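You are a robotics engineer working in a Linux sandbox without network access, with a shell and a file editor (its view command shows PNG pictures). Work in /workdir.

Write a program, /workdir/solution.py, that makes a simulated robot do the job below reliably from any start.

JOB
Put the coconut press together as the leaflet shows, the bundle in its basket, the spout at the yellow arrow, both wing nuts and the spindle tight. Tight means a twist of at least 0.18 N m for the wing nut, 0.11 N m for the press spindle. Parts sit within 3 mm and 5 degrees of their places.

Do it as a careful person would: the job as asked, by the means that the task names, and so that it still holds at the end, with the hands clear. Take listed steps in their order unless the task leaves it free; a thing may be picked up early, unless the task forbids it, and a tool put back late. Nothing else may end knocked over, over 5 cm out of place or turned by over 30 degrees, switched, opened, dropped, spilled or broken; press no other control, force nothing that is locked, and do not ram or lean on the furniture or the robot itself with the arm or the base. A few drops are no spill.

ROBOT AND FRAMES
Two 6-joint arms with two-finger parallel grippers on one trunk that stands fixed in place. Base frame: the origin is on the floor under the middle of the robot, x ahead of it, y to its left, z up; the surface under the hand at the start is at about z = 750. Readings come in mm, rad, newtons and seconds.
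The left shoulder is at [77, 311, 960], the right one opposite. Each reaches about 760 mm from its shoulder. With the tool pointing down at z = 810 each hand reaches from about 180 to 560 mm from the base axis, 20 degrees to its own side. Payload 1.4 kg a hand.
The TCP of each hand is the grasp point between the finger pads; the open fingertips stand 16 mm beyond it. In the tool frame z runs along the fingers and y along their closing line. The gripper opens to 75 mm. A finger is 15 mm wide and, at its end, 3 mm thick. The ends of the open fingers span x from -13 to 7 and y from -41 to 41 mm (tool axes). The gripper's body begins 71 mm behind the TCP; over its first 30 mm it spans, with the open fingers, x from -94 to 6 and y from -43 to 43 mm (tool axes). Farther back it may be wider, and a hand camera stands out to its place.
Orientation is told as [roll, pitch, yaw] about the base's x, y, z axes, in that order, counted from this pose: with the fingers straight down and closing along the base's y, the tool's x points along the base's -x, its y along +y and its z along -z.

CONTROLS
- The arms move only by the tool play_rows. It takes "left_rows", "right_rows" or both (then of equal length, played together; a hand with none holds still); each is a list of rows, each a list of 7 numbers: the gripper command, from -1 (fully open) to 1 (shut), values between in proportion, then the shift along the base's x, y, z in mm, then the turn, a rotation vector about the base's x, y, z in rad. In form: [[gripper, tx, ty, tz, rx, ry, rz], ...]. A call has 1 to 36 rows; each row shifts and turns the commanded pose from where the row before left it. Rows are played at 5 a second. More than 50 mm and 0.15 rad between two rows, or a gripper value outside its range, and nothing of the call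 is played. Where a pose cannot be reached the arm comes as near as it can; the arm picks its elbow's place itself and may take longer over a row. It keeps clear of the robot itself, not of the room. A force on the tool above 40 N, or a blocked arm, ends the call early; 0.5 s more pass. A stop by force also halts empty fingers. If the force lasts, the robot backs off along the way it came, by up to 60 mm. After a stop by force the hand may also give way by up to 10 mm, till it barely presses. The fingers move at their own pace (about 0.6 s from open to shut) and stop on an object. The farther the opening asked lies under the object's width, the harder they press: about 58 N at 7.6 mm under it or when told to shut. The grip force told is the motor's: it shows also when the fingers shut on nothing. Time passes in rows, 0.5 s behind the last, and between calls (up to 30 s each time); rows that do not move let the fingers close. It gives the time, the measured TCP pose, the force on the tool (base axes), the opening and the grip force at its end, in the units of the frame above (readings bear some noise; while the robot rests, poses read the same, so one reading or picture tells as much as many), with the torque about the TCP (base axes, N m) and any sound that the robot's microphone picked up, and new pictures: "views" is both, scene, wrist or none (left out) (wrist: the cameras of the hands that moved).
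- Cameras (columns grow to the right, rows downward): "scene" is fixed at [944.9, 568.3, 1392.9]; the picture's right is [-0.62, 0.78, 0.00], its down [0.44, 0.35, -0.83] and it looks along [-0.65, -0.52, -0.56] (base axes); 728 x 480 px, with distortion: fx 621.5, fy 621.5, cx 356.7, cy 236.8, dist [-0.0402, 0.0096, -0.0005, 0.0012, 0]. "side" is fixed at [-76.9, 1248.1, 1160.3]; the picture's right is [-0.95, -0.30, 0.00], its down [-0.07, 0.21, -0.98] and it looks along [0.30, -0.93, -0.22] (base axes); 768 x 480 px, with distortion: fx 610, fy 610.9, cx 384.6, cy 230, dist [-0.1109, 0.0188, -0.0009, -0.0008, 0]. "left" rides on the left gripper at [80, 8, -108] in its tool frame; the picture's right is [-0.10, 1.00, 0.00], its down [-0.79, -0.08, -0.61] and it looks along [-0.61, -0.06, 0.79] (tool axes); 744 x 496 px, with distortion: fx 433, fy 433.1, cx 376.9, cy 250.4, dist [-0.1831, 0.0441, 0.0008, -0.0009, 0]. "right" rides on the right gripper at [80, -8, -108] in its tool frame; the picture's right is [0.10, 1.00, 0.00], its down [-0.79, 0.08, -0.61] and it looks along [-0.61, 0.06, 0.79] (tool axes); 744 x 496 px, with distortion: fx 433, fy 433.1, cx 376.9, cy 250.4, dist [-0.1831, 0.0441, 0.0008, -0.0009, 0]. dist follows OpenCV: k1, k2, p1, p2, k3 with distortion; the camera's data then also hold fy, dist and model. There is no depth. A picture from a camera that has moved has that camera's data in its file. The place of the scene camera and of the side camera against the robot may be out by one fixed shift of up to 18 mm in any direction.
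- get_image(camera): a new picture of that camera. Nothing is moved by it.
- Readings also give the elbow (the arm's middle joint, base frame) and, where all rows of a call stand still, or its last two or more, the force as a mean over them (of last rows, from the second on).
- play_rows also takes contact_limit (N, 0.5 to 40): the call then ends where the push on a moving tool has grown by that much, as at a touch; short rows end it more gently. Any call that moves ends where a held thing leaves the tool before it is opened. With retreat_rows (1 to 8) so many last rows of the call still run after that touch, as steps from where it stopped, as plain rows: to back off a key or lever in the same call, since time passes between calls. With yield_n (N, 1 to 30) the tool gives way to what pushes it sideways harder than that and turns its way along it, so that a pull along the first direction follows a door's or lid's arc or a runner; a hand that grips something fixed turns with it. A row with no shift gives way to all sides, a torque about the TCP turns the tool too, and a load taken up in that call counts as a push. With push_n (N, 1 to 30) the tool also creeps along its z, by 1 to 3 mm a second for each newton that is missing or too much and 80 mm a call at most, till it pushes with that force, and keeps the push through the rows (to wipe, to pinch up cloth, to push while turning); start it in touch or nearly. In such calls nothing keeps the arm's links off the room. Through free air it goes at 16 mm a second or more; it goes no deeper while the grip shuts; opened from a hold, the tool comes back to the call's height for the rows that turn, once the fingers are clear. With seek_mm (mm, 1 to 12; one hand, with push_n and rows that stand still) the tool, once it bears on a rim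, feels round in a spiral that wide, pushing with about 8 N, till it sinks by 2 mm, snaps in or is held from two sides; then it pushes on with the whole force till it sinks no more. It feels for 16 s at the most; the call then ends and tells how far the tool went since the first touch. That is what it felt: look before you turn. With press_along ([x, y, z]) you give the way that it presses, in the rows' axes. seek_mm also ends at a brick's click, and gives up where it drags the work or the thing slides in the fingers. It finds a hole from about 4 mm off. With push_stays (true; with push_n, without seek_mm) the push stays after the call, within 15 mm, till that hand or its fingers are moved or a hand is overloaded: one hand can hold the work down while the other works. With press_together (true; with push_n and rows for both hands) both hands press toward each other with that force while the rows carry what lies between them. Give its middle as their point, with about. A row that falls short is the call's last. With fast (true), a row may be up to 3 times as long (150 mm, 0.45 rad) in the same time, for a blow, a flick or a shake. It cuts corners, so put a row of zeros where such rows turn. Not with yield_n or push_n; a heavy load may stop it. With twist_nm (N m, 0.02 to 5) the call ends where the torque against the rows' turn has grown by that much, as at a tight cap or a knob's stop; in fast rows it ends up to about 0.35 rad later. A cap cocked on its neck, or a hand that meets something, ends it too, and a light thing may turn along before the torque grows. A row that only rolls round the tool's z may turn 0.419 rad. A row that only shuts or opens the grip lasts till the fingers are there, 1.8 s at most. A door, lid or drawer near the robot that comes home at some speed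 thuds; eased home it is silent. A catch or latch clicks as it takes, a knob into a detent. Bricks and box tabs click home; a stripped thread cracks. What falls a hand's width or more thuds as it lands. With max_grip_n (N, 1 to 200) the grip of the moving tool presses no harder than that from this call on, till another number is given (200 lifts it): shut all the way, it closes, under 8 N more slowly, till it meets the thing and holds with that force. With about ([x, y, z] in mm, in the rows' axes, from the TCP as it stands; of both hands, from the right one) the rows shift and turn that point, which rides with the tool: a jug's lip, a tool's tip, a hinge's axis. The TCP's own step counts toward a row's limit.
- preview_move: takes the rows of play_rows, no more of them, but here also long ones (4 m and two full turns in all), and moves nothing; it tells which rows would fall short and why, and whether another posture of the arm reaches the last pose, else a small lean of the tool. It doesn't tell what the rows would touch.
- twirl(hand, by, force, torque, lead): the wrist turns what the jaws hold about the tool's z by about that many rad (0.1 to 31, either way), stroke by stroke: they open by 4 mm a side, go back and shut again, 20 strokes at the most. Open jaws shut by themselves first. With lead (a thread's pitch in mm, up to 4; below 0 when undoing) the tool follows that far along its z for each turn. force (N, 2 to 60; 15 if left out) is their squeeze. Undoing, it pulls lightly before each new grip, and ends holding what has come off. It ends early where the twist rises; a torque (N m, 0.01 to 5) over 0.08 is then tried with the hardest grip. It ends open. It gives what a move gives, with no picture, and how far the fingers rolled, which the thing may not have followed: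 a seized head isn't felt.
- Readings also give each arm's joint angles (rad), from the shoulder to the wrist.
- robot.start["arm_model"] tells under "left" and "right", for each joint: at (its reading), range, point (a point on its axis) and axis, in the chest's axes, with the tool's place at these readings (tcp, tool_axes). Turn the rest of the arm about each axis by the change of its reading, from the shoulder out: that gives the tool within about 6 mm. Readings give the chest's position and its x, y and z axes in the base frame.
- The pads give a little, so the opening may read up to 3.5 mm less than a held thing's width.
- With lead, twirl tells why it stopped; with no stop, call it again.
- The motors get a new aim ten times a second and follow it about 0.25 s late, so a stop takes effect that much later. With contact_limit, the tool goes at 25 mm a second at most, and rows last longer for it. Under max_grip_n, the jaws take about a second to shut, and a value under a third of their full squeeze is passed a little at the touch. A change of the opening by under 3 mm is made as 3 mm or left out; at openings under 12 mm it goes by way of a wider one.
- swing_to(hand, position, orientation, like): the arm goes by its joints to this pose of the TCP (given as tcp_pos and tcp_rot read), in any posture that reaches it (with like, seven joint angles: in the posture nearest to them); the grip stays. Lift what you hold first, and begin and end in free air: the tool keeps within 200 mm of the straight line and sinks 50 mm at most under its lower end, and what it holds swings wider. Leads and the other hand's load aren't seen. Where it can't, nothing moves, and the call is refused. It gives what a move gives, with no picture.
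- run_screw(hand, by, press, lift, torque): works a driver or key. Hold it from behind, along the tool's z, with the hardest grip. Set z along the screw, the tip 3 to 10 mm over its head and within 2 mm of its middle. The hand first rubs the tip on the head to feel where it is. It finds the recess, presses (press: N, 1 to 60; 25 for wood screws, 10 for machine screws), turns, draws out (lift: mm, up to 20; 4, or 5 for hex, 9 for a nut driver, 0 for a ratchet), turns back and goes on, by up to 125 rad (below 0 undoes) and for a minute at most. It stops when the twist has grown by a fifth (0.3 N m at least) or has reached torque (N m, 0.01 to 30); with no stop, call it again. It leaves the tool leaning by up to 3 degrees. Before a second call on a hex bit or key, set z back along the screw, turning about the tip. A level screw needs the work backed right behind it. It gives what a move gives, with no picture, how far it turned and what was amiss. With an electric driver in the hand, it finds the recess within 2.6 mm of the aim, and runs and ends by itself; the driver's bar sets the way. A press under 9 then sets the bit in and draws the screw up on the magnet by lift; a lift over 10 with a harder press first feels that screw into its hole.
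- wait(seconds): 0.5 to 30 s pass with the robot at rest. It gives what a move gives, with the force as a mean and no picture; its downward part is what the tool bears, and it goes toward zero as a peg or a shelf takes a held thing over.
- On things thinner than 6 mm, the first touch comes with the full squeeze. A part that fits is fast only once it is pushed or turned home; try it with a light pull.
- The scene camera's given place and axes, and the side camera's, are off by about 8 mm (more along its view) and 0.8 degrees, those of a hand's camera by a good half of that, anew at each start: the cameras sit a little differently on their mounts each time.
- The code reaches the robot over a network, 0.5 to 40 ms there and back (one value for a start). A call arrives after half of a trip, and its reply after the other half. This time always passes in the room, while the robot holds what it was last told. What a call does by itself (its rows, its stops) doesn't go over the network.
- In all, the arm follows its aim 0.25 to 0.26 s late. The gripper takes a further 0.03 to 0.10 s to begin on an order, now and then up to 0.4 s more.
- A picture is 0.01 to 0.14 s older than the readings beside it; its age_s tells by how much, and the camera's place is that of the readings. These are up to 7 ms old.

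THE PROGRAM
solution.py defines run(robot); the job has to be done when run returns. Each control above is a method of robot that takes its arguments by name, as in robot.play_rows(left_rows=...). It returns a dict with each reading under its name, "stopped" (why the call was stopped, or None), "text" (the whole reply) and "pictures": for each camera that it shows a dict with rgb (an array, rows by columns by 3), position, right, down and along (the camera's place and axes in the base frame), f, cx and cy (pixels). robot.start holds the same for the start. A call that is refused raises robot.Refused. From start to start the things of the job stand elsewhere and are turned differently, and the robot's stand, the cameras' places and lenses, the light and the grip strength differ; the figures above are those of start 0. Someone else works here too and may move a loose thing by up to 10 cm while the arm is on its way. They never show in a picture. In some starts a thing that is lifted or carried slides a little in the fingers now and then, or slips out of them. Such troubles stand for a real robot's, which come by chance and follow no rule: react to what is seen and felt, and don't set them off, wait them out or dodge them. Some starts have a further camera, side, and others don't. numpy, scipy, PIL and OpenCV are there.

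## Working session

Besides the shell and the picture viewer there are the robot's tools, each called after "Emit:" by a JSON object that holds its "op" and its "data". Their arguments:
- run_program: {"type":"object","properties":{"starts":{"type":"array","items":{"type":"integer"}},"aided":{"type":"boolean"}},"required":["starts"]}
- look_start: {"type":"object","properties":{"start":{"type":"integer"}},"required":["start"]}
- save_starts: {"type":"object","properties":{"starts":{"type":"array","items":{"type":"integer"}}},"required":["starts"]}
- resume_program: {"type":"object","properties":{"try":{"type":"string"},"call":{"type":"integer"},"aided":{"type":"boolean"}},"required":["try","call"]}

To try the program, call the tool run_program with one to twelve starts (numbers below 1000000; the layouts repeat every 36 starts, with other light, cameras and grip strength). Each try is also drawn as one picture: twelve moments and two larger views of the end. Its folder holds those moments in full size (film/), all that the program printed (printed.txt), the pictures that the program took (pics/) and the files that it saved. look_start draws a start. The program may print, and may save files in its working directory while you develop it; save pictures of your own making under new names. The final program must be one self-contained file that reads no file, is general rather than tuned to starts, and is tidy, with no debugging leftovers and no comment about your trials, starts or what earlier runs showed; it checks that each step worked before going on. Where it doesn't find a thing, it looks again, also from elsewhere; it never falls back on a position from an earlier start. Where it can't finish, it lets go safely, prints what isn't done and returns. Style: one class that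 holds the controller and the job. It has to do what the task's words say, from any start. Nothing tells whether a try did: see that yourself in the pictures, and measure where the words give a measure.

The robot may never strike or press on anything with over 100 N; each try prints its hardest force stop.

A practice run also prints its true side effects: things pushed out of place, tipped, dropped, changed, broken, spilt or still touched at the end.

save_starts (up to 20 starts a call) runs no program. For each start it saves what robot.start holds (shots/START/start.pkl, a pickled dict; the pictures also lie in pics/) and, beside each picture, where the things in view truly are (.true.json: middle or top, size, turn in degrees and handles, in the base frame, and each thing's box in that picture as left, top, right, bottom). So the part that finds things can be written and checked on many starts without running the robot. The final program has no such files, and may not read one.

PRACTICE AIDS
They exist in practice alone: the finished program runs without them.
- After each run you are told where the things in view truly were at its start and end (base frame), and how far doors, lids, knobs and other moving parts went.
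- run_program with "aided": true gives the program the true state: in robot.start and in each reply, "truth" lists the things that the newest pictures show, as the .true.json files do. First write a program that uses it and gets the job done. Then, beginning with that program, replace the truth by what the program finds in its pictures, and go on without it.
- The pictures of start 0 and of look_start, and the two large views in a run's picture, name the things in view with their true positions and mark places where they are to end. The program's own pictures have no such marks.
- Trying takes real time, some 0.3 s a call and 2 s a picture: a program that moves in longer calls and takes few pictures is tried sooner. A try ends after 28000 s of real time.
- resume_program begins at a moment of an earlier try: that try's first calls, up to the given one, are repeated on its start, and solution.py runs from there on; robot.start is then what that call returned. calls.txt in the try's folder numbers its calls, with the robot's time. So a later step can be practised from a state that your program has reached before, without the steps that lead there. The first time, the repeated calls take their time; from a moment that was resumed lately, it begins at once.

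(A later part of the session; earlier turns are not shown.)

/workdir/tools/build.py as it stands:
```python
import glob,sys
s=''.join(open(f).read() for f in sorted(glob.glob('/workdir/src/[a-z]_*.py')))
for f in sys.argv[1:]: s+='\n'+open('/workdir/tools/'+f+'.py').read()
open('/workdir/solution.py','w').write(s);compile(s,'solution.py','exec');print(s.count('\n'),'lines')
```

View /workdir/tmp/s152_left.png

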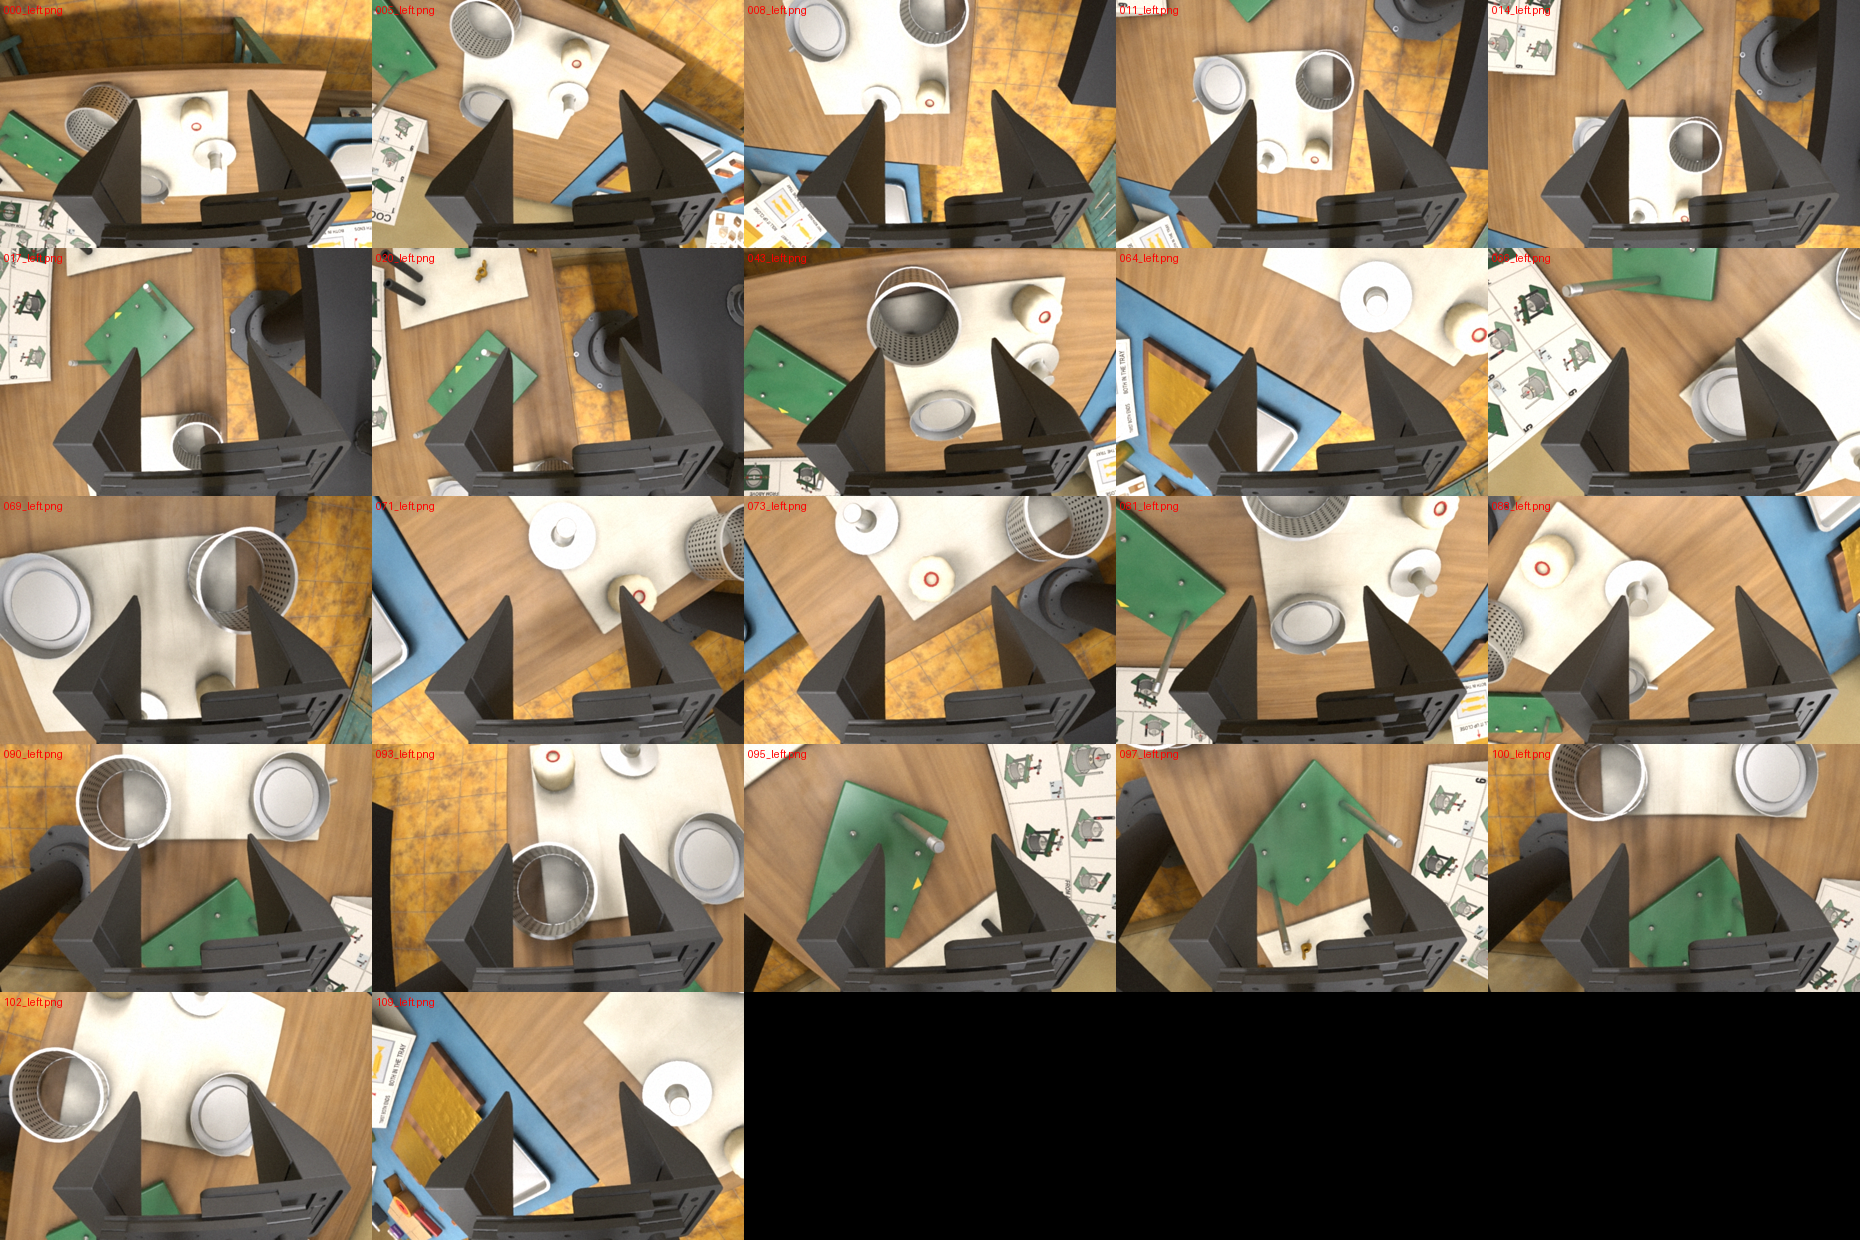

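```bash
cd /workdir; cat tools/dev.py tools/full.py; cat tools/lg; sed -n 1,163p src/d_parts.py | grep -n -A6 "SURROUNDINGS\|UNSURVEYED\|^TRAY\|^PAN"; cd tools; python3 build.py dev surv
```

```text
import pickle,time,traceback,os
np.set_printoptions(precision=2,suppress=True,linewidth=220)
LOG=open(os.environ.get('LOGF','log.txt'),'w');NOW=[0,0]
def say(*a): print('%4d %6.1f'%tuple(NOW),*a,file=LOG,flush=True)
class Spy:
    def __init__(s,r):
        s.r=r;s.start=dict(r.start);s.Refused=r.Refused;s.truth={};s.note(r.start)
        if len(s.start.get('pictures',{}))<3: s.start['pictures']=pickle.load(open('/workdir/shots/0/start.pkl','rb'))['pictures']
    def note(s,o):
        s.o=o;NOW[1]=o.get('t',NOW[1])
        for n in {t['name'] for t in o.get('truth',[])}: s.truth[n]=[t for t in o['truth'] if t['name']==n]
    def __getattr__(s,n):
        def f(**k):
            o=getattr(s.r,n)(**k);NOW[0]+=1;s.note(o)
            x=[l for l in o['text'].split('\n') if not l.startswith(('t:','left_','right_','chest','left joints','right joints'))]
            x=[l for l in x if not l.startswith('stops so far')]
            if x and n!='get_image': say('TEXT',n,' | '.join(x)[:700])
            return o
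        return f
_fit=fit_shape;LAST=[None]
def fit_shape(*a,**k):
    LAST[0]=_fit(*a,**k);return LAST[0]
def fmt(st): return '[%s]'%' '.join('%.1f'%x for x in st*[1,1,1,57.3,57.3,57.3])
class Dev(PressJob):
    def picture(s,arm):
        v=super().picture(arm);v.n=v.picture['n']=NOW[0];v.im=np.ascontiguousarray(s.robot.o['pictures'][arm.name]['rgb'][...,::-1]).copy();v.pic=s.robot.o['pictures'][arm.name]
        cv2.imwrite('v%04d.jpg'%v.n,v.im);s.dump('s%04d'%v.n,dict(v.pic,rgb=cv2.imencode('.png',v.im)[1]),arm.name);return v
    def dump(s,name,*more):
        st=dict(spread=s.spread.astype(np.float64),frames={f.name:{k:(getattr(v,'name',None) if k=='parent' else v) for k,v in vars(f).items() if k!='shape'} for f in s.frames},
          arms={a.name:{k:(getattr(v,'name',None) if k=='load' else v) for k,v in vars(a).items() if k not in('camera','reply')} for a in s.arms},more=more,now=list(NOW),
          rest={k:v for k,v in vars(s).items() if k not in('robot','spread','frames','arms','left','right','things','base','reply','bounds')},bounds=[(T,[n for n in('UNSURVEYED','SURROUNDINGS','PEG') if globals()[n] is b][0]) for T,b in s.bounds])
        pickle.dump(st,open(name+'.pkl','wb'))
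    def load(s,path):
        st=pickle.load(open(path,'rb'));s.spread=st['spread'];by={f.name:f for f in [*s.frames,*s.arms]};by[None]=None;vars(s).update(st['rest']);s.bounds=[(T,globals()[n]) for T,n in st['bounds']]
        for n,d in [*st['frames'].items(),*st['arms'].items()]: vars(by[n]).update({k:by[v] if k in('parent','load') else v for k,v in d.items()})
        NOW[:]=st['now'];return st['more']
    def track(s,v,t,new=False):
        T=s.place(t);t0=time.process_time();LAST[0]=None;r=super().track(v,t,new);f=LAST[0]
        if f is not None:
            say('  NEW' if new else ' see',v.arm.name[0],t.name,r,'m%.2f w%.0f t%.2f'%(f.match,f.edges.weight.sum(),f.telltale),fmt(step_between(T,f.T)),'->',s.place(t)[:3,3].round(1),'y%.1f l%.1f'%(57.3*yaw_of(s.place(t)),57.3*lean_of(s.place(t))))
            if not hasattr(v,'im'): v.n=v.picture['n'];v.im=cv2.imread('v%04d.jpg'%v.n)
            for p,n,m,w in zip(f.edges.pixels,f.edges.normals,f.edges.rates@f.step,f.votes): cv2.circle(v.im,tuple(((p+m*n)*16).astype(int)),10,(255*(1-w),255*w*bool(r),255*(1-w*bool(r))),-1,cv2.LINE_AA,4)
            cv2.imwrite('v%04d.jpg'%v.n,v.im)
        return r
    def travel(s,arm,goal,*a,**k):
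        t0=time.process_time();r=super().travel(arm,goal,*a,**k);say('travel',arm.name[0],s.place(arm)[:3,3].round(),r or '','err',fmt(step_between(tool_pose(arm.side,goal),arm.told)),'cpu%.1f'%(time.process_time()-t0));return r
    def miss(s,arm,target):
        say('  miss',fmt(step_between(target,s.place(arm))),((arm.aim-arm.q)*1e3).round());return super().miss(arm,target)
def run(robot):
    j=J[0]=Dev(Spy(robot))
    try: main(j)
    except Exception: say(traceback.format_exc());print(traceback.format_exc()[-600:])
    say('cpu',time.process_time())
def spy(name,show=lambda s,r,*a:r):
    f=getattr(Dev,name)
    def g(s,*a,**k):
        t0=time.process_time();r=f(s,*a,**k);say(name,*[x.name for x in a if hasattr(x,'name')],'=>',show(s,r,*a),'cpu%.1f'%(time.process_time()-t0));return r
    setattr(Dev,name,g)
J=[None]
def wr(arm): return 'F%s M%s o%.1f'%(np.array(J[0].reply[arm.name+'_ft_force']),np.array(J[0].reply[arm.name+'_wrist_torque']),arm.opening)
def rel(s,t): return fmt(step_between(np.eye(4),inverse(s.place(s.base))@s.place(t))*[1,1,1,0,0,0])[:-13]+'] y%.1f l%.1f'%(57.3*yaw_of(inverse(s.place(s.base))@s.place(t)),57.3*lean_of(s.place(t)))
spy('plan_grip',lambda s,r,t,*a:r and str(r.grip.slant)*bool(norm(r.grip.slant))+'%s m%.2f tcp%s z%s x%s stop%s'%(r.arm.name,r.merit,r.grip.tool[:3,3].round(),(s.place(t)@r.grip.tool)[:3,2],(s.place(t)@r.grip.tool)[:3,0],None if r.stopover is None else r.stopover[:3,3].round()))
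spy('take',lambda s,r,arm,t,g:(r,wr(arm),r and fmt(step_between(inverse(g.tool),t.T))))
spy('check_load',lambda s,r,arm:'lean %.1f o%.1f'%(57.3*lean_of(s.place(arm.load)),arm.opening))
spy('lower',lambda s,r,arm,by,*a:'%.1f %s rel%s'%(by,wr(arm),rel(s,arm.load)))
spy('shake',lambda s,r,arm,*a:'jiggle %s rel%s'%(wr(arm),rel(s,arm.load)));spy('hover',lambda s,r,arm,*a:rel(s,arm.load))
spy('set_in',lambda s,r,arm,seat,st:('HELD' if arm.load else 'released',rel(s,s.things[st.name])))
spy('regrip',lambda s,r,arm,t,g:'%s yaw %.0f lean %.0f o%.1f %s %s'%(r,57.3*yaw_of(g.tool),57.3*np.arccos(-g.tool[2,2]),arm.opening,fmt(step_between(s.upright(t)@g.tool,s.place(arm))),rel(s,t)))
spy('stroke',lambda s,r,arm,t,a,*m:'%s %.0f %s'%(r,57.3*a,wr(arm)))
spy('torque_on',lambda s,r,arm,t:'%.2f o%.1f'%(r,arm.opening))
spy('tighten');spy('screw');spy('lose',lambda s,r,t:[(x['centre'],x['tilt']) for n,L in s.robot.truth.items() if t.name.split()[-1] in n for x in L]);spy('put_down');spy('survey',lambda s,r:[t.name for t in s.things.values() if t.credit<=0])
spy('scan',lambda s,r,arm:len(r))
_do=Dev.do_step
def do_step(s,st):
    say('=====',st.name);s.dump('cp_'+st.name.replace(' ','_'))
    try: _do(s,st)
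    finally: tell(s)
def tell(s):
    T=s.robot.truth
    if 'press base' in T:
        b=T['press base'][0];B=inverse(pose([*b['centre'][:2],750])@about_z(np.radians(b['yaw'])));o=''
        for n,L in T.items():
            for t in L:
                p=carry(B,t.get('centre',[0,0,0]))
                if norm(p[:2])<110 and n!='press base': o+=' %s%s y%.0f t%.0f'%(n.split()[-1],p.round().astype(int),np.degrees(wrapped(np.radians(t['yaw']-b['yaw']))),t['tilt'])
        say('TRUTH',b['centre'],b['yaw'],' '.join(o.split()))
Dev.do_step=do_step
def main(j): j.run()
#!/bin/bash
# lg RUN [from] [to]
grep -v " see " /workdir/runs/$1*/log.txt | grep -v "  miss" | awk -v a=${2:-0} -v b=${3:-99999} '($1+0>=a && $1+0<=b) || $1!~/^[0-9]+$/' | cut -c1-${W:-190}
73:PAN = part([drum(60.4, 1, 2, 'steel'), drum(60.4, 2, 24, 'steel', bore=59.2, top=63.9),
74-            drum(45, 2, 9, 'steel', top=43.1),
75-            telltale(drum(5.8, -89, -61, 'steel', bore=4.8, at=pose(9 * Z) @ ALONG_Y))],
76-           mass=.15, holds=[((0, 59.2, 10.5), Y - .2 * Z, 4, 1.), ((0, 59.6, 13.5), Y - .25 * Z, 4, .7)])
77-BASKET = part([drum(48.5, 3, 72, 'steel', bore=47.3)] + [drum(49.7, z, z + 6, 'steel', bore=46.5) for z in (0, 69)],
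78-              ways=0, mass=.15, holds=[((0, 48, 66), Y, 3.3, 1.)], leans=[(0, 0), (90, 0)], rough=.22, creases=.35)
79-CLOTH = ((22, 0), (27, 3.3), (28, 9.5), (28, 43.5), (27, 47), (22, 50))
--
105:TRAY = part([block((-155, 155), (-135, 135), (1.5, BOARD), 'pale', 1.)], ways=2, freedom=FLAT, rough=1.5, creases=0.,
106-            level=TABLE)
107-SOCKET = part([drum(16, 0, 30, 'pale', bore=8.6)], ways=0, freedom=FLAT, rough=.4, level=TABLE + BOARD)
108-THINGS = {'base': BASE, 'first board': TRAY, 'second board': TRAY, 'pan': PAN, 'basket': BASKET, 'bundle': BUNDLE,
109-          'plate': PLATE, 'first tube': TUBE, 'second tube': TUBE, 'beam': BEAM, 'spindle': SPINDLE,
110-          'first nut': NUT, 'second nut': NUT, 'socket': SOCKET}
111-
--
114:UNSURVEYED = shape([block((170, 1000), (-900, 900), (TABLE, TABLE + 220), 'pale')]
115-                   + [block((-300, 1000), (560 * side, 900 * side), (TABLE, 1600), 'pale') for side in (1, -1)])
116:SURROUNDINGS = shape([hull([(x, y, z) for x, z in ((214, 0), (420, 0), (350, 270)) for y in (-280, 280)], 'pale')]
117-                     + [block((-700, 700), ends, (0, 900), 'pale') for ends in ((-900, -635), (720, 900))])
118-PEG = shape([drum(6, 0, 22, 'steel')])
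119-
120-
121-def guides_of(body):
122-    """The points of a part that have to meet their places when it is fitted."""
2015 lines
```

Emit:
{"op": "run_program", "data": {"starts": [152], "aided": true}}

```text
start 152: the program ran to its end; ended at 130 s after 48 calls; force stops 0; side effects: none; picture: runs/043_start152/film.png
truly, at the start (base frame, mm): press base middle [513.0, 92.0, 830.0], turned 40.0 degrees; spouted drip pan middle [621.0, 351.0, 770.0], turned 116.0 degrees; punched press basket middle [385.0, 314.0, 795.0], turned -78.0 degrees; grated coconut bundle middle [395.0, 478.0, 784.0], turned -51.0 degrees; pressing plate middle [509.0, 516.0, 783.0], turned -165.0 degrees; spacer tube middle [631.0, -125.0, 815.0], turned -86.0 degrees; spacer tube middle [635.0, -185.0, 815.0], turned -86.0 degrees; cross beam middle [513.0, -317.0, 770.0], turned -94.0 degrees; wing nut middle [478.0, -163.0, 770.0], turned 61.0 degrees; wing nut middle [364.0, -210.0, 762.0], turned 117.0 degrees; press spindle middle [596.0, -355.0, 765.0], turned -92.0 degrees; coconut press parts board middle [521.0, 409.0, 754.0], turned -86.0 degrees; coconut press parts board middle [547.0, -217.0, 769.0], turned -86.0 degrees
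truly, at the end (base frame, mm): press base middle [513.0, 92.0, 830.0], turned 40.0 degrees; spouted drip pan middle [621.0, 351.0, 770.0], turned 116.0 degrees; punched press basket middle [385.0, 314.0, 795.0], turned -78.0 degrees; grated coconut bundle middle [480.0, 427.0, 784.0], turned -51.0 degrees; pressing plate middle [509.0, 516.0, 783.0], turned -165.0 degrees; spacer tube middle [631.0, -125.0, 815.0], turned -86.0 degrees; spacer tube middle [635.0, -185.0, 815.0], turned -86.0 degrees; cross beam middle [513.0, -317.0, 770.0], turned -94.0 degrees; wing nut middle [478.0, -163.0, 770.0], turned 61.0 degrees; wing nut middle [364.0, -210.0, 762.0], turned 117.0 degrees; press spindle middle [596.0, -355.0, 765.0], turned -92.0 degrees; coconut press parts board middle [521.0, 409.0, 754.0], turned -86.0 degrees; coconut press parts board middle [547.0, -217.0, 769.0], turned -86.0 degrees
```

```bash
cd /workdir; (cd tools; python3 build.py); cut -c1-170 runs/043_start152/log.txt | grep -v "^ *[0-9]* *[0-9.]* travel" | head -150; cat runs/042_start152/pics/043_left.json; ls runs/043_start152/pics | grep png | tr '\n' ' '
```

```text
1925 lines
   4    5.7 scan left => 8 cpu10.9
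   6   19.6 scan left => 10 cpu4.0
   8   25.5 scan left => 7 cpu4.0
  10   31.3 scan left => 10 cpu4.1
  12   36.9 scan left => 10 cpu3.5
  14   42.0 scan left => 21 cpu3.7
  17   50.6 scan right => 18 cpu3.8
  19   57.4 scan right => 5 cpu3.0
  21   62.2 scan right => 18 cpu3.7
  23   67.8 scan right => 23 cpu4.7
  25   74.1 scan right => 23 cpu4.5
  27   80.2 scan right => 13 cpu3.9
  28   87.5   NEW r first board True m0.83 w306 t0.00 [1.3 -0.1 -9.9 0.9 2.2 0.3] -> [ 549.1 -213.3  750. ] y-176.5 l0.0
  28   87.5  see l first board True m0.97 w77 t0.00 [-12.0 -11.6 1.5 -0.2 -0.4 -3.1] -> [ 549.2 -217.3  750. ] y-177.7 l0.0
  28   87.5  see l first board True m0.88 w159 t0.00 [5.5 -7.5 0.5 0.6 -1.9 0.7] -> [ 546.4 -217.2  750. ] y-176.2 l0.0
  28   87.5  see r first board True m0.71 w220 t0.00 [3.5 -2.5 -2.8 -0.3 0.7 -0.1] -> [ 548.3 -216.1  750. ] y-175.9 l0.0
  28   87.5  see r first board True m0.71 w108 t0.00 [1.6 0.0 0.2 -0.1 -0.2 -0.0] -> [ 548.6 -215.6  750. ] y-175.8 l0.0
  28   87.5  see r first board True m0.76 w214 t0.00 [-0.2 0.6 -0.4 0.1 -0.2 0.0] -> [ 548.3 -215.7  750. ] y-175.8 l0.0
  28   87.5  see r first board True m0.88 w220 t0.00 [0.3 1.6 -2.8 0.2 -0.8 -0.1] -> [ 547.3 -216.   750. ] y-175.8 l0.0
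  28   87.5  see r first board True m0.92 w158 t0.00 [0.2 0.0 -1.6 -0.1 -0.5 -0.0] -> [ 547.  -215.9  750. ] y-175.8 l0.0
  28   87.5   NEW l second board True m0.76 w374 t0.00 [1.4 0.8 -0.6 0.6 0.2 0.6] -> [520.8 414.3 750. ] y4.1 l0.0
  28   87.5  see l second board True m0.64 w226 t0.00 [1.4 3.9 -0.9 0.4 0.5 0.1] -> [521.6 415.2 750. ] y4.0 l0.0
  28   87.5  see l second board True m0.75 w244 t0.00 [0.5 0.6 -0.5 0.3 -0.0 0.0] -> [521.7 415.1 750. ] y4.0 l0.0
  28   87.5  see l second board True m0.72 w212 t0.00 [-0.3 -2.5 0.0 0.8 -0.1 -0.1] -> [521.6 413.7 750. ] y3.9 l0.0
  28   87.5  see l second board True m0.62 w58 t0.00 [-1.5 0.9 0.6 0.0 -0.3 0.3] -> [521.5 413.7 750. ] y3.9 l0.0
  28   87.5   NEW r base True m0.82 w346 t0.55 [1.7 2.5 3.9 0.3 0.4 1.5] -> [513.   90.7 750. ] y39.9 l0.0
  28   87.5  see l base True m0.70 w168 t0.00 [-0.6 4.6 -1.0 0.1 0.1 0.1] -> [512.6  92.9 750. ] y39.9 l0.0
  28   87.5  see l base True m0.78 w33 t0.00 [0.1 -0.6 0.1 -0.0 -0.0 -0.1] -> [512.6  92.8 750. ] y39.9 l0.0
  28   87.5  see l base True m0.72 w289 t0.54 [-0.7 -0.5 1.7 -0.2 0.0 -0.1] -> [512.5  93.  750. ] y39.9 l0.0
  28   87.5  see l base True m0.67 w326 t0.58 [-0.1 0.7 0.1 -0.1 -0.1 -0.0] -> [512.8  93.1 750. ] y39.8 l0.0
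  28   87.5  see l base True m0.77 w244 t0.55 [0.7 -0.9 -0.1 -0.2 -0.1 0.1] -> [512.8  93.3 750. ] y39.9 l0.0
  28   87.5  see r base True m0.84 w178 t0.56 [0.5 0.7 -1.6 0.0 0.1 -0.1] -> [513.   93.6 750. ] y39.9 l0.0
  28   87.5   NEW r beam True m0.80 w173 t0.74 [2.2 -1.4 3.8 -0.5 0.5 0.4] -> [ 512.1 -317.6  758.8] y86.0 l0.8
  28   87.5  see l beam True m0.82 w13 t0.00 [-0.1 -0.8 0.5 -0.1 -0.0 -0.0] -> [ 512.1 -317.8  759. ] y86.0 l0.8
  28   87.5  see r beam True m0.72 w170 t0.54 [-2.1 -0.8 -0.4 0.1 -0.1 0.0] -> [ 511.2 -318.2  758.9] y85.9 l0.6
  28   87.5  see r beam True m0.74 w134 t0.73 [1.6 -0.1 0.9 -0.1 -0.3 0.1] -> [ 512.1 -318.   759.1] y86.0 l0.6
  28   87.5  see r beam True m0.81 w189 t0.72 [-0.3 0.3 -0.2 0.0 -0.1 0.0] -> [ 512.1 -317.8  759.1] y86.1 l0.5
  28   87.5  see r beam True m0.76 w86 t0.67 [0.4 0.0 0.3 -0.1 -0.0 0.0] -> [ 512.1 -317.8  759.2] y86.0 l0.5
  28   87.5   NEW r first tube True m0.89 w52 t0.00 [4.0 0.7 -3.0 -0.3 2.9 0.0] -> [ 634.3 -124.9  752.1] y95.8 l1.1
  28   87.5  see l first tube True m0.90 w59 t0.00 [-0.8 -3.0 0.0 0.9 -0.1 11.6] -> [ 633.8 -125.8  753.3] y109.9 l0.9
  28   87.5  see r first tube True m0.94 w52 t0.00 [-0.8 2.2 0.6 -0.8 -0.6 -10.2] -> [ 633.9 -125.6  754.5] y95.8 l0.3
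  28   87.5  see r first tube True m0.88 w54 t0.00 [0.6 1.0 -1.9 -0.1 0.1 -0.9] -> [ 634.4 -125.3  753.9] y93.9 l0.3
  28   87.5  see r first tube True m0.83 w27 t0.00 [0.3 -1.1 -0.5 0.2 0.2 0.1] -> [ 634.5 -125.4  753.9] y94.9 l0.3
  28   87.5   NEW r second tube True m0.85 w60 t0.00 [4.1 1.8 -5.4 -0.9 3.3 0.0] -> [ 640.1 -184.8  750.5] y-135.7 l1.7
  28   87.5  see l second tube True m0.92 w59 t0.00 [-1.5 -3.3 2.0 1.2 -0.8 10.7] -> [ 639.2 -185.9  753.1] y-123.5 l0.8
  28   87.5  see r second tube True m0.83 w55 t0.00 [-0.2 1.2 -1.7 -0.7 -0.4 -6.2] -> [ 639.7 -185.9  753. ] y-132.0 l0.4
  28   87.5  see r second tube True m0.88 w53 t0.00 [1.5 0.3 -2.1 -0.1 0.2 -0.3] -> [ 640.6 -185.8  752.2] y-132.8 l0.4
  28   87.5  see r second tube True m0.88 w48 t0.00 [1.3 -0.6 -1.5 0.2 0.1 0.3] -> [ 641.3 -186.   751.8] y-131.8 l0.4
  28   87.5   NEW l basket True m0.68 w304 t0.00 [0.4 1.2 5.3 -0.3 0.2 0.0] -> [385.3 317.1 759.9] y138.3 l0.4
  28   87.5  see l basket True m0.52 w230 t0.00 [-0.3 0.1 -1.1 -0.2 0.3 -0.0] -> [385.1 317.2 759.2] y138.2 l0.5
  28   87.5  see l basket True m0.66 w196 t0.00 [1.2 0.8 2.0 0.4 -0.5 0.4] -> [385.7 317.5 759.8] y138.8 l0.3
  28   87.5  see l basket True m0.64 w308 t0.00 [-0.7 -1.9 1.5 -0.2 0.1 0.4] -> [385.5 317.1 760. ] y139.1 l0.4
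  28   87.5  see l basket True m0.61 w131 t0.00 [-1.4 -0.0 1.5 0.0 0.6 -0.6] -> [385.3 317.2 760.3] y137.8 l0.5
  28   87.5   NEW r first nut True m0.82 w42 t0.54 [1.2 0.1 -2.2 -1.7 1.6 -0.7] -> [ 478.9 -163.9  755. ] y-119.4 l3.0
  28   87.5  see l first nut True m0.65 w42 t0.45 [0.9 -1.7 -2.5 2.2 -1.1 0.5] -> [ 479.3 -163.9  754.6] y-118.9 l1.0
  28   87.5  see r first nut True m0.64 w41 t0.43 [0.5 0.3 -0.4 -0.4 0.2 -0.0] -> [ 479.3 -164.   754.7] y-119.0 l1.4
  28   87.5  see r first nut True m0.78 w40 t0.48 [0.2 0.6 -0.1 -0.1 -0.2 -0.4] -> [ 479.4 -163.8  754.6] y-119.1 l1.3
  28   87.5  see r first nut True m0.81 w27 t0.58 [-0.6 0.0 -0.1 0.4 -0.6 0.2] -> [ 479.3 -163.7  754.6] y-119.0 l1.0
  28   87.5   NEW l plate True m0.58 w108 t0.00 [-2.9 -0.7 2.8 0.5 0.8 0.0] -> [510.4 520.3 758.4] y-95.1 l0.9
  28   87.5  see l plate True m0.61 w80 t0.00 [1.4 2.4 -1.5 -0.8 0.5 9.6] -> [511.5 521.8 757.4] y-82.1 l1.1
  28   87.5  see l plate True m0.63 w95 t0.00 [0.2 0.9 -2.7 -0.0 0.1 -0.1] -> [511.8 522.  756.6] y-83.1 l1.2
  28   87.5   NEW r second nut True m0.79 w44 t0.51 [-0.2 -1.3 -13.7 1.8 1.0 -1.1] -> [ 363.6 -209.7  749.9] y116.5 l2.4
  28   87.5  see r second nut True m0.76 w45 t0.42 [0.1 -0.9 -2.6 0.1 0.1 0.4] -> [ 363.6 -210.3  748.5] y116.8 l2.3
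  28   87.5  see r second nut True m0.77 w44 t0.42 [-0.3 0.3 -1.8 0.1 0.5 0.1] -> [ 363.6 -210.2  747.9] y116.8 l2.5
  28   87.5  see r second nut True m0.78 w33 t0.45 [0.6 -2.3 -0.6 -7.8 -2.7 0.1] -> [ 364.2 -211.9  747.7] y116.6 l5.0
  28   87.5   NEW l pan True m0.72 w216 t0.31 [3.2 1.5 -1.4 -0.3 -1.7 -0.1] -> [613.6 349.6 754.8] y116.1 l1.8
  28   87.5  see l pan True m0.64 w135 t0.00 [-0.9 -1.2 1.4 0.3 0.7 -0.0] -> [612.4 349.  756.2] y116.1 l1.1
  28   87.5  see l pan True m0.67 w269 t0.19 [-0.6 -1.0 0.8 -0.1 -0.3 0.1] -> [612.2 348.5 756.5] y116.1 l1.2
  28   87.5  see l pan True m0.62 w81 t0.24 [-0.0 -1.0 2.5 0.4 -0.0 0.7] -> [611.8 348.2 757.4] y116.6 l1.1
  28   87.5   NEW r spindle True m0.68 w105 t0.63 [4.5 -0.6 -2.0 14.7 7.0 2.9] -> [ 633.1 -353.8  762.1] y-90.6 l78.9
  28   87.5  see r spindle True m0.59 w72 t0.64 [0.5 -1.6 -3.6 -0.2 0.0 -0.1] -> [ 634.  -354.6  760. ] y-90.6 l79.0
  28   87.5  see r spindle True m0.70 w71 t0.65 [0.8 1.2 -1.3 0.3 0.0 0.1] -> [ 634.3 -354.1  759.6] y-90.6 l79.0
  28   87.5  see r spindle True m0.76 w44 t0.62 [-1.0 -0.1 1.3 -0.7 0.0 -0.1] -> [ 634.  -354.   759.9] y-90.6 l78.9
  30   94.1  see l base True m0.77 w222 t0.00 [-2.7 0.1 -1.1 -0.2 0.1 0.0] -> [512.9  94.6 750. ] y40.0 l0.0
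  30   94.1  see l second board True m0.79 w77 t0.00 [-0.5 0.1 -0.2 0.1 0.0 -0.3] -> [521.5 413.5 750. ] y3.9 l0.0
  30   94.1  see l pan True m0.48 w259 t0.32 [0.2 -1.4 1.9 0.2 0.0 -0.4] -> [611.3 347.4 758.3] y116.4 l1.1
  30   94.1  see l basket True m0.62 w75 t0.00 [1.1 -0.8 -0.7 0.3 -0.3 -0.5] -> [385.4 316.7 759.6] y138.2 l0.4
  30   94.1 scan left => 0 cpu0.9
  32   97.3  see l base True m0.64 w83 t0.00 [2.2 1.2 -0.8 0.0 -0.0 0.1] -> [513.   95.1 750. ] y39.9 l0.0
  32   97.3  see l second board True m0.92 w242 t0.00 [-1.6 1.1 -0.7 0.1 0.2 -0.0] -> [521.6 413.7 750. ] y3.9 l0.0
  32   97.3  see l pan True m0.54 w266 t0.00 [-0.7 2.2 -1.7 0.2 0.1 0.1] -> [611.6 348.8 757.1] y116.5 l1.2
  32   97.3  see l basket True m0.72 w289 t0.00 [0.0 1.1 1.4 0.0 -0.1 -0.0] -> [385.4 317.7 759.2] y136.7 l0.2
  32   97.3 scan left => 0 cpu0.9
  34  100.5  see l base True m0.60 w125 t0.00 [-0.3 0.6 0.7 0.0 0.1 -0.0] -> [513.1  95.  750. ] y39.9 l0.0
  34  100.5  see l second board True m0.91 w85 t0.00 [-0.5 -0.6 -0.2 0.1 0.0 -0.1] -> [521.7 413.4 750. ] y3.8 l0.0
  34  100.5  see l pan True m0.67 w205 t0.26 [-0.3 -0.7 1.0 -0.1 0.5 0.0] -> [611.6 348.4 757.3] y116.4 l1.1
  34  100.5  see l basket True m0.66 w23 t0.00 [1.0 -0.3 -0.7 0.0 0.1 -0.1] -> [385.6 317.7 758.7] y136.0 l0.2
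  34  100.5 scan left => 0 cpu0.9
  36  103.8  see l second board True m0.93 w189 t0.00 [-0.3 3.0 -0.5 0.5 0.1 0.3] -> [521.7 413.8 750. ] y3.9 l0.0
  36  103.8  see l basket True m0.80 w171 t0.00 [-1.7 1.0 0.0 0.2 1.0 1.0] -> [385.2 317.8 758.6] y138.4 l0.4
  36  103.8  see l plate True m0.55 w198 t0.00 [-1.2 -0.9 5.3 -0.3 -0.5 -0.9] -> [510.6 521.5 759. ] y-83.5 l0.9
  36  103.8 scan left => 1 cpu0.9
  39  113.8  see r base True m0.56 w121 t0.00 [-4.0 0.7 -0.8 0.0 0.6 0.1] -> [512.4  95.1 750. ] y39.9 l0.0
  39  113.8  see r first board True m0.96 w210 t0.00 [-0.7 1.4 -0.4 -0.1 0.0 0.0] -> [ 546.6 -216.1  750. ] y-176.0 l0.0
  39  113.8  see r pan True m0.64 w135 t0.00 [0.3 1.5 -0.4 0.1 0.7 0.0] -> [610.9 348.3 757.3] y116.4 l0.8
  39  113.8  see r first tube True m0.87 w61 t0.00 [-3.8 1.7 3.3 0.2 -0.1 0.1] -> [ 631.3 -124.   756.4] y94.8 l0.3
  39  113.8  see r beam True m0.84 w73 t0.00 [1.3 0.5 0.6 0.2 0.0 0.3] -> [ 511.8 -317.   759.7] y86.1 l0.3
  39  113.8  see r first nut True m0.84 w74 t0.67 [-1.6 0.4 1.3 1.1 -0.8 0.0] -> [ 476.4 -162.4  756.8] y-118.8 l0.5
  39  113.8  see r second nut True m0.78 w79 t0.65 [-1.1 1.0 1.0 2.6 1.2 1.1] -> [ 361.8 -209.8  749.9] y117.0 l2.2
  39  113.8 scan right => 0 cpu0.9
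  39  113.8   NEW l bundle True m0.57 w93 t0.86 [-2.8 3.1 -6.0 1.8 0.8 -0.0] -> [392.5 487.7 755. ] y144.2 l3.0
  42  122.5  see l base True m0.83 w28 t0.00 [-1.8 1.1 -3.1 0.1 0.1 -0.1] -> [511.9  94.7 750. ] y39.8 l0.1
  42  122.5  see l second board True m0.94 w160 t0.00 [1.4 -1.1 1.3 -0.1 -0.0 -0.1] -> [521.6 413.1 750. ] y3.8 l0.0
  42  122.5  see l basket True m0.30 w240 t0.00 [-0.1 0.2 -1.0 -0.2 -0.1 -0.6] -> [385.4 314.5 760.9] y139.5 l1.6
  42  122.5  see l plate True m0.51 w218 t0.00 [-0.1 -2.1 1.9 0.3 -0.4 -0.5] -> [510.4 519.9 760.1] y-83.6 l0.7
  42  122.5  see l bundle False m0.14 w287 t0.00 [-6.9 -0.0 32.0 -3.4 -3.5 -3.3] -> [392.4 487.6 755. ] y144.2 l2.9
  42  122.5 lose bundle => [([448.0, 446.0, 784.0], 0)] cpu0.0
  44  124.5  see l base True m0.72 w34 t0.00 [1.1 -1.3 1.9 -0.0 -0.0 -0.0] -> [511.9  94.6 750. ] y39.8 l0.1
  44  124.5  see l second board True m0.84 w264 t0.00 [-1.2 1.4 1.3 -0.3 0.1 -0.0] -> [521.4 413.1 750. ] y3.8 l0.0
  44  124.5  see l basket True m0.60 w276 t0.00 [-0.2 0.6 -0.6 0.1 -0.7 0.5] -> [384.7 315.8 761. ] y140.0 l1.6
  44  124.5  see l plate True m0.54 w197 t0.00 [-1.6 0.3 0.6 0.4 0.2 -0.2] -> [510.1 520.2 760.1] y-85.0 l0.8
  44  124.5 scan left => 1 cpu0.9
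  46  127.6  see l second board True m0.91 w210 t0.00 [-0.5 2.1 -0.1 -0.0 0.2 0.3] -> [521.5 413.4 750. ] y3.8 l0.0
  46  127.6  see l pan True m0.53 w183 t0.00 [-2.2 2.6 1.9 -0.6 -0.4 0.0] -> [610.6 348.1 757. ] y116.4 l0.9
  46  127.6  see l basket True m0.67 w257 t0.00 [0.8 -0.3 -2.9 0.1 -0.3 -0.2] -> [385.4 315.4 759.9] y139.7 l1.5
  46  127.6  see l plate True m0.58 w195 t0.00 [-1.1 -0.4 -0.5 0.1 -0.1 -0.1] -> [510.  520.  759.8] y-84.4 l0.8
  46  127.6 scan left => 1 cpu0.9
  46  127.6   NEW l bundle True m0.73 w102 t0.88 [-0.9 -0.5 -0.4 -0.4 1.6 -0.0] -> [481.2 430.6 756. ] y-167.5 l1.5
  46  127.6  see l bundle True m0.70 w150 t0.85 [1.6 -1.2 1.4 0.0 -1.6 0.1] -> [482.  430.1 756.1] y-167.4 l0.7
  48  130.4  see l second board True m0.97 w187 t0.00 [-0.9 -0.6 -0.2 0.1 0.3 -0.1] -> [521.4 413.1 750. ] y3.7 l0.0
  48  130.4  see l pan True m0.52 w289 t0.00 [0.3 -0.3 0.3 -0.1 0.9 -0.0] -> [610.7 347.8 757.5] y116.4 l0.7
  48  130.4  see l plate True m0.57 w165 t0.00 [-1.5 -1.1 0.5 -0.6 -0.8 -2.1] -> [509.9 519.8 759.9] y-90.0 l0.5
  48  130.4  see l bundle True m0.56 w222 t0.84 [-1.2 1.2 -0.8 -0.3 0.6 0.0] -> [480.7 431.  756.2] y-167.4 l1.1
  48  130.4 survey => ['socket'] cpu67.2
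  48  130.4 cpu 68.083071465
{"position": [275.0, 323.8, 1032.1], "right": [0.1156, 0.9851, 0.1272], "down": [0.7609, -0.1701, 0.6262], "along": [0.6386, 0.0244, -0.7692], "f": 433.0, "cx": 376.9, "cy": 250.4, "fy": 433.1, "dist": [-0.1831, 0.0441, 0.0008, -0.0009, 0], "model": "radial", "age_s": 0.034}000_left.png 000_right.png 000_scene.png 000_side.png 005_left.png 008_left.png 011_left.png 014_left.png 017_left.png 020_left.png 024_right.png 027_right.png 029_right.png 032_right.png 035_right.png 038_right.png 043_left.png 045_left.png 048_left.png 050_left.png 054_right.png 058_left.png 060_left.png 063_left.png 065_left.png 
```

```bash
cd /workdir; sed -n 1,72p src/d_parts.py; sed -n 79,163p src/d_parts.py; cat tools/env.py
```

```text
# ---------------------------------------------------------------- the things (origin: middle of the underside)

TABLE, BOARD = 750., 8.
ROD_X, ROD_TOP, BASE_TOP, TUBE_LENGTH, BEAM_HEIGHT, BUSH_TOP, BAR_HEIGHT = 85.2, 161., 14., 114., 18., 23.7, 70.
ALONG_X, ALONG_Y = spun(Y * np.pi / 2), spun(-X * np.pi / 2)
RODS = pose([[ROD_X, 0, 0], [-ROD_X, 0, 0]])
FLAT = np.array([1., 1, 0, 0, 0, 1])


def part(solids, ways=1, mass=0., holds=(), leans=((0, 0),), freedom=np.ones(6), rough=.15, creases=.5, match=.36,
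         squeeze=60., level=TABLE + .75 * BOARD):
    """A shape that looks the same in so many ways about z (0: in all), and may rest at these leans about x and y.

    Each hold is a point between the pads, the closing line, the width there and its worth."""
    body = shape(solids, ways=ways, mass=mass, freedom=freedom, rough=rough, creases=creases, match=match,
                 squeeze=squeeze, level=level, holds=holds, grips=None, sketches=None,
                 marked=any(hasattr(solid, 'telltale') for solid in solids))
    rests = spun(np.radians([(*lean, 0) for lean in leans]))
    body.rests = raised(rests, -carry(rests, body.skin)[..., 2].min(1) * np.any(leans, 1))
    return body


def columns(rows, names):
    return Record(**dict(zip(names.split(), map(np.array, zip(*rows)))))


def grips_of(body):
    """The tool poses, in a part's frame, from which the fingers can take it."""
    if body.grips is None:
        found = []
        for point, closing, width, worth in body.holds:
            level = spun(turn_onto(Y, unit(np.array(closing, float)))) @ spun(np.outer(circle(30), Y))
            axes = np.vstack([level, level @ about_z(np.pi)])
            if body.ways == 0 or point[1] > 45:
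                axes = (about_z(circle(24))[:, None] @ pose(point) @ axes).reshape(-1, 4, 4)
            else:
                axes = pose(point) @ axes
            opening = min(width + (14 if width < 10 else 20), 75)
            for pad, firmness in (((1.5, 0, 10.5), .8), ((-1.5, 0, 3), 1.)):
                tools = axes @ pose(-np.array(pad))
                middles, radii = hand_balls(opening)
                free = clearance([(np.eye(4), body)], carry(tools, middles), radii) > 1.5
                found += [(T, width, opening, worth * firmness) for T in tools[free]]
        body.grips = columns(found, 'tool width opening worth')
    return body.grips


def about_pads(vector):
    return pose(7 * Z, turn(vector)) @ pose(-7 * Z)


def slanted(grips, slant):
    """The grips with their closing lines askew; a thing so taken lays itself against the pads."""
    return Record(**{**vars(grips), 'tool': grips.tool @ about_pads(slant)}, slant=np.tile(slant, (len(grips.tool), 1)))


def distrust(body, grip):
    """Lowers the worth of a grip that has failed, and of those like it."""
    change = body.grips.tool - grip.tool
    body.grips.worth[(norm(change[:, :3, 3], axis=1) < 12) & (norm(change[:, :3, 2], axis=1) < .45)] *= .5


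ARROW = ((0, -73.5), (12.4, -62), (-12.4, -62))
BASE = part([block((-105, 105), (-75, 75), (3.5, BASE_TOP), 'green', 1.5),
             telltale(hull([(x, y, z) for x, y in ARROW for z in (13, 14.2)], 'brass'))]
            + [drum(5, 12, ROD_TOP - 1, 'steel', at=rod) for rod in RODS]
            + [drum(5, ROD_TOP - 1, ROD_TOP, 'steel', top=4, at=rod) for rod in RODS]
            + [drum(3.3, low, high, 'steel', top=top, at=pin) for pin in about_z(circle(4)) @ pose([46.1, 46.1, 0])
               for low, high, top in ((14, 20.2, None), (20.2, 22.7, .5))], freedom=FLAT, match=.33,
            level=TABLE, holds=[((x, 0, 112), Y, 10, 1.) for x in (ROD_X, -ROD_X)])
CLOTH = ((22, 0), (27, 3.3), (28, 9.5), (28, 43.5), (27, 47), (22, 50))
BUNDLE = part([drum(radius, low, high, 'pale', top=top) for (radius, low), (top, high) in zip(CLOTH, CLOTH[1:])]
              + [telltale(drum(8.8, 50, 51, 'red', bore=6))], ways=0, mass=.08, leans=[(0, 0), (90, 0)],
              holds=[((0, 0, 40), Y, 55, 1.), ((0, 0, 43), Y, 55, .6)], rough=1., creases=0., match=.27, squeeze=15.)
PLATE = part([drum(45, 1.5, 6, 'steel'), drum(15.7, 6, 11, 'steel', top=12), drum(12, 11, 50, 'steel'),
              drum(12, 50, 51, 'steel', top=11)], ways=0, mass=.2, holds=[((0, 0, 39), Y, 24, 1.)],
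             leans=[(0, 0), (55, 0)])
TUBE = part([drum(9.8, 0, TUBE_LENGTH, 'black', bore=5.9)], ways=0, mass=.05, leans=[(0, 0), (90, 0)], match=.45,
            holds=[((0, 0, 102), Y, 19.6, 1.), ((0, 0, 84), Y, 19.6, 1.)])
BEAM = part([block((-105, 105), (-16, 16), (0, BEAM_HEIGHT), 'green', 1.),
             telltale(drum(14.1, BEAM_HEIGHT, BUSH_TOP, 'brass', bore=9.8))]
            + [drum(5.75, -.1, BEAM_HEIGHT + .1, 'black', at=rod) for rod in RODS], ways=2, mass=.3,
            holds=[((x, 0, 10), Y, 32, 1 - abs(x) / 60) for x in (0, 25, -25)] + [((30, 0, 9), Z, 18, .3)],
            leans=[(0, 0), (90, 0)])
WING = ((9, 1), (16.5, 4.6), (25, 14.2), (23.6, 23), (14.4, 22.9), (9, 11.6))
NUT = part([drum(10.1, 0, 12.8, 'brass', bore=6)]
           + [telltale(hull([(side * x, y, z) for x, z in WING for y in (-1.8, 1.8)], 'brass')) for side in (1, -1)],
           ways=2, mass=.03, match=.4, leans=[(0, 0), (35, 0), (0, 35), (90, 0), (127, 0)],
           holds=[((0, 0, 9), Y, 20, 1.), ((0, 0, 16), X, 49.5, .6)]
           + [((0, y, 6.4), Z, 12.8, .5) for y in (7.5, -7.5)])
SPINDLE = part([drum(7.8, 0, 58, 'steel'), drum(12, 58, 79.5, 'steel'),
                drum(4.9, -43, 43, 'steel', at=pose(BAR_HEIGHT * Z) @ ALONG_X)]
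               + [telltale(ball(9.2, (x, 0, BAR_HEIGHT), 'red')) for x in (48, -48)],
               ways=2, mass=.2, leans=[(86, 0), (0, 0)],
               holds=[((0, 0, BAR_HEIGHT), Y, 24, 1.)] + [((x, 0, BAR_HEIGHT), Z, 9.8, .6) for x in (25, -25)]
               + [((0, 0, z), X, 15.6, worth) for z, worth in ((41, .9), (33, .6), (23, .4), (12, .3))])
TRAY = part([block((-155, 155), (-135, 135), (1.5, BOARD), 'pale', 1.)], ways=2, freedom=FLAT, rough=1.5, creases=0.,
            level=TABLE)
SOCKET = part([drum(16, 0, 30, 'pale', bore=8.6)], ways=0, freedom=FLAT, rough=.4, level=TABLE + BOARD)
THINGS = {'base': BASE, 'first board': TRAY, 'second board': TRAY, 'pan': PAN, 'basket': BASKET, 'bundle': BUNDLE,
          'plate': PLATE, 'first tube': TUBE, 'second tube': TUBE, 'beam': BEAM, 'spindle': SPINDLE,
          'first nut': NUT, 'second nut': NUT, 'socket': SOCKET}

# Space to keep out of: all that may stand on the bench before it has been surveyed; the leaflet and what lies beyond
# the bench's ends, counted from between the boards; the peg on which a tube stands.
UNSURVEYED = shape([block((170, 1000), (-900, 900), (TABLE, TABLE + 220), 'pale')]
                   + [block((-300, 1000), (560 * side, 900 * side), (TABLE, 1600), 'pale') for side in (1, -1)])
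SURROUNDINGS = shape([hull([(x, y, z) for x, z in ((214, 0), (420, 0), (350, 270)) for y in (-280, 280)], 'pale')]
                     + [block((-700, 700), ends, (0, 900), 'pale') for ends in ((-900, -635), (720, 900))])
PEG = shape([drum(6, 0, 22, 'steel')])


def guides_of(body):
    """The points of a part that have to meet their places when it is fitted."""
    return RODS[:, :3, 3] if body is BEAM else np.zeros((1, 3))


def threaded(body, pitch, opening, catch, holds):
    """Adds a thread, and grips about the axis with the hand at several leans and slants.

    Each hold is a height, the width there, its worth and the hand's bearings in degrees. On the round hub the fingers
    may slide as far as the bearing catch, where they meet the wings or the bar: that is the grip's play."""
    found = [(pose(height * Z, Rotation.from_euler('ZXY', [bearing + half, slant, -lean]).as_matrix() @ DOWN)
              @ pose([-1.5, 0, -10.5]), width, opening, worth * (.4 if slant else 1),
              (bearing - np.radians(catch)) * (width < 30))
             for height, width, worth, bearings in holds for bearing in np.radians(bearings) for half in (0, np.pi)
             for lean, slant in [*product((.2, .4, .6, .72, .82, .95), [0]), *product((.4, .6, .8), (-.2, .2))]]
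    body.pitch, body.twists = pitch, columns(found, 'tool width opening worth play')


threaded(NUT, 1.5, 62, -35, [(9.5, 20, 1., [0]), (9.5, 20, .8, [-15, 15]), (9.5, 20, .5, [-28, 28]),
                             (16, 49.5, .9, [90]), (16, 49.5, .7, [83, 97])])
threaded(SPINDLE, 3., 40, -55, [(BAR_HEIGHT + 5, 24, 1., np.arange(-45, 46, 15)),
                                (BAR_HEIGHT + 11, 24, .4, [70, 90, 110])])


def job_step(name, x, z, hovers, within, slack=(2.5, 2.5), lean=.07, drop=0., tight=0., torque=0.):
    """A part, where it comes to rest on the base, the heights over that at which it is lined up, and how closely.

    In its place it may be seen off by slack (mm sideways and upward) and lean (rad). If the fingers cannot follow
    it all the way, it is let go higher by drop, and the heights count from there.
    A threaded part then runs down to the height tight, and is turned till the hand feels this torque (N m)."""
    ways = THINGS[name].ways if THINGS[name].ways and not torque else 12
    return Record(name=name, seats=pose([x, 0, z]) @ about_z(circle(ways)), hovers=hovers, within=within, slack=slack,
                  lean=lean, drop=drop, tight=tight, torque=torque)


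STEPS = [job_step('pan', 0, 15, [12], .8), job_step('basket', 0, 18.7, [24], .8, (3, 3.5)),
         job_step('bundle', 0, 25, [68, 0], 1., (5, 9), lean=.3, drop=5), job_step('plate', 0, 76, [21], .7, (3, 4)),
         job_step('first tube', ROD_X, 14.5, [150.5], .5, (4.5, 6)),
         job_step('second tube', -ROD_X, 14.5, [150.5], .5, (4.5, 6)),
         job_step('beam', 0, 128.7, [36.3], .6, (3, 4)),
         job_step('first nut', ROD_X, 155.5, [9.5], .5, lean=.25, tight=147, torque=.42),
         job_step('second nut', -ROD_X, 155.5, [9.5], .5, lean=.25, tight=147, torque=.42),
         job_step('spindle', 0, 150, [7], .6, (2.8, 1.5), lean=.15, tight=131, torque=.36)]
import os;os.environ["OMP_NUM_THREADS"]=os.environ["OPENBLAS_NUM_THREADS"]="1"
import glob,pickle,sys,time
_s=''.join(open(f).read() for f in sorted(glob.glob('/workdir/src/[a-z]_*.py')));open('/workdir/tmp/all.py','w').write(_s);exec(compile(_s,'/workdir/tmp/all.py','exec'))
np.set_printoptions(precision=2,suppress=True,linewidth=200)
from mont import mont
import truth
def bgr(v): return np.ascontiguousarray(np.clip(v.rgb,0,255).astype(np.uint8)[...,::-1])
def draw(img,e,votes=None,k=1):
    for i,p in enumerate(e.pixels):
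        v=1 if votes is None else votes[i]
        cv2.circle(img,tuple((((p+.5)*k-.5)*16).astype(int)),12,(255*(1-v),255*v,255*(1-v)),-1,cv2.LINE_AA,4)
    return img
```

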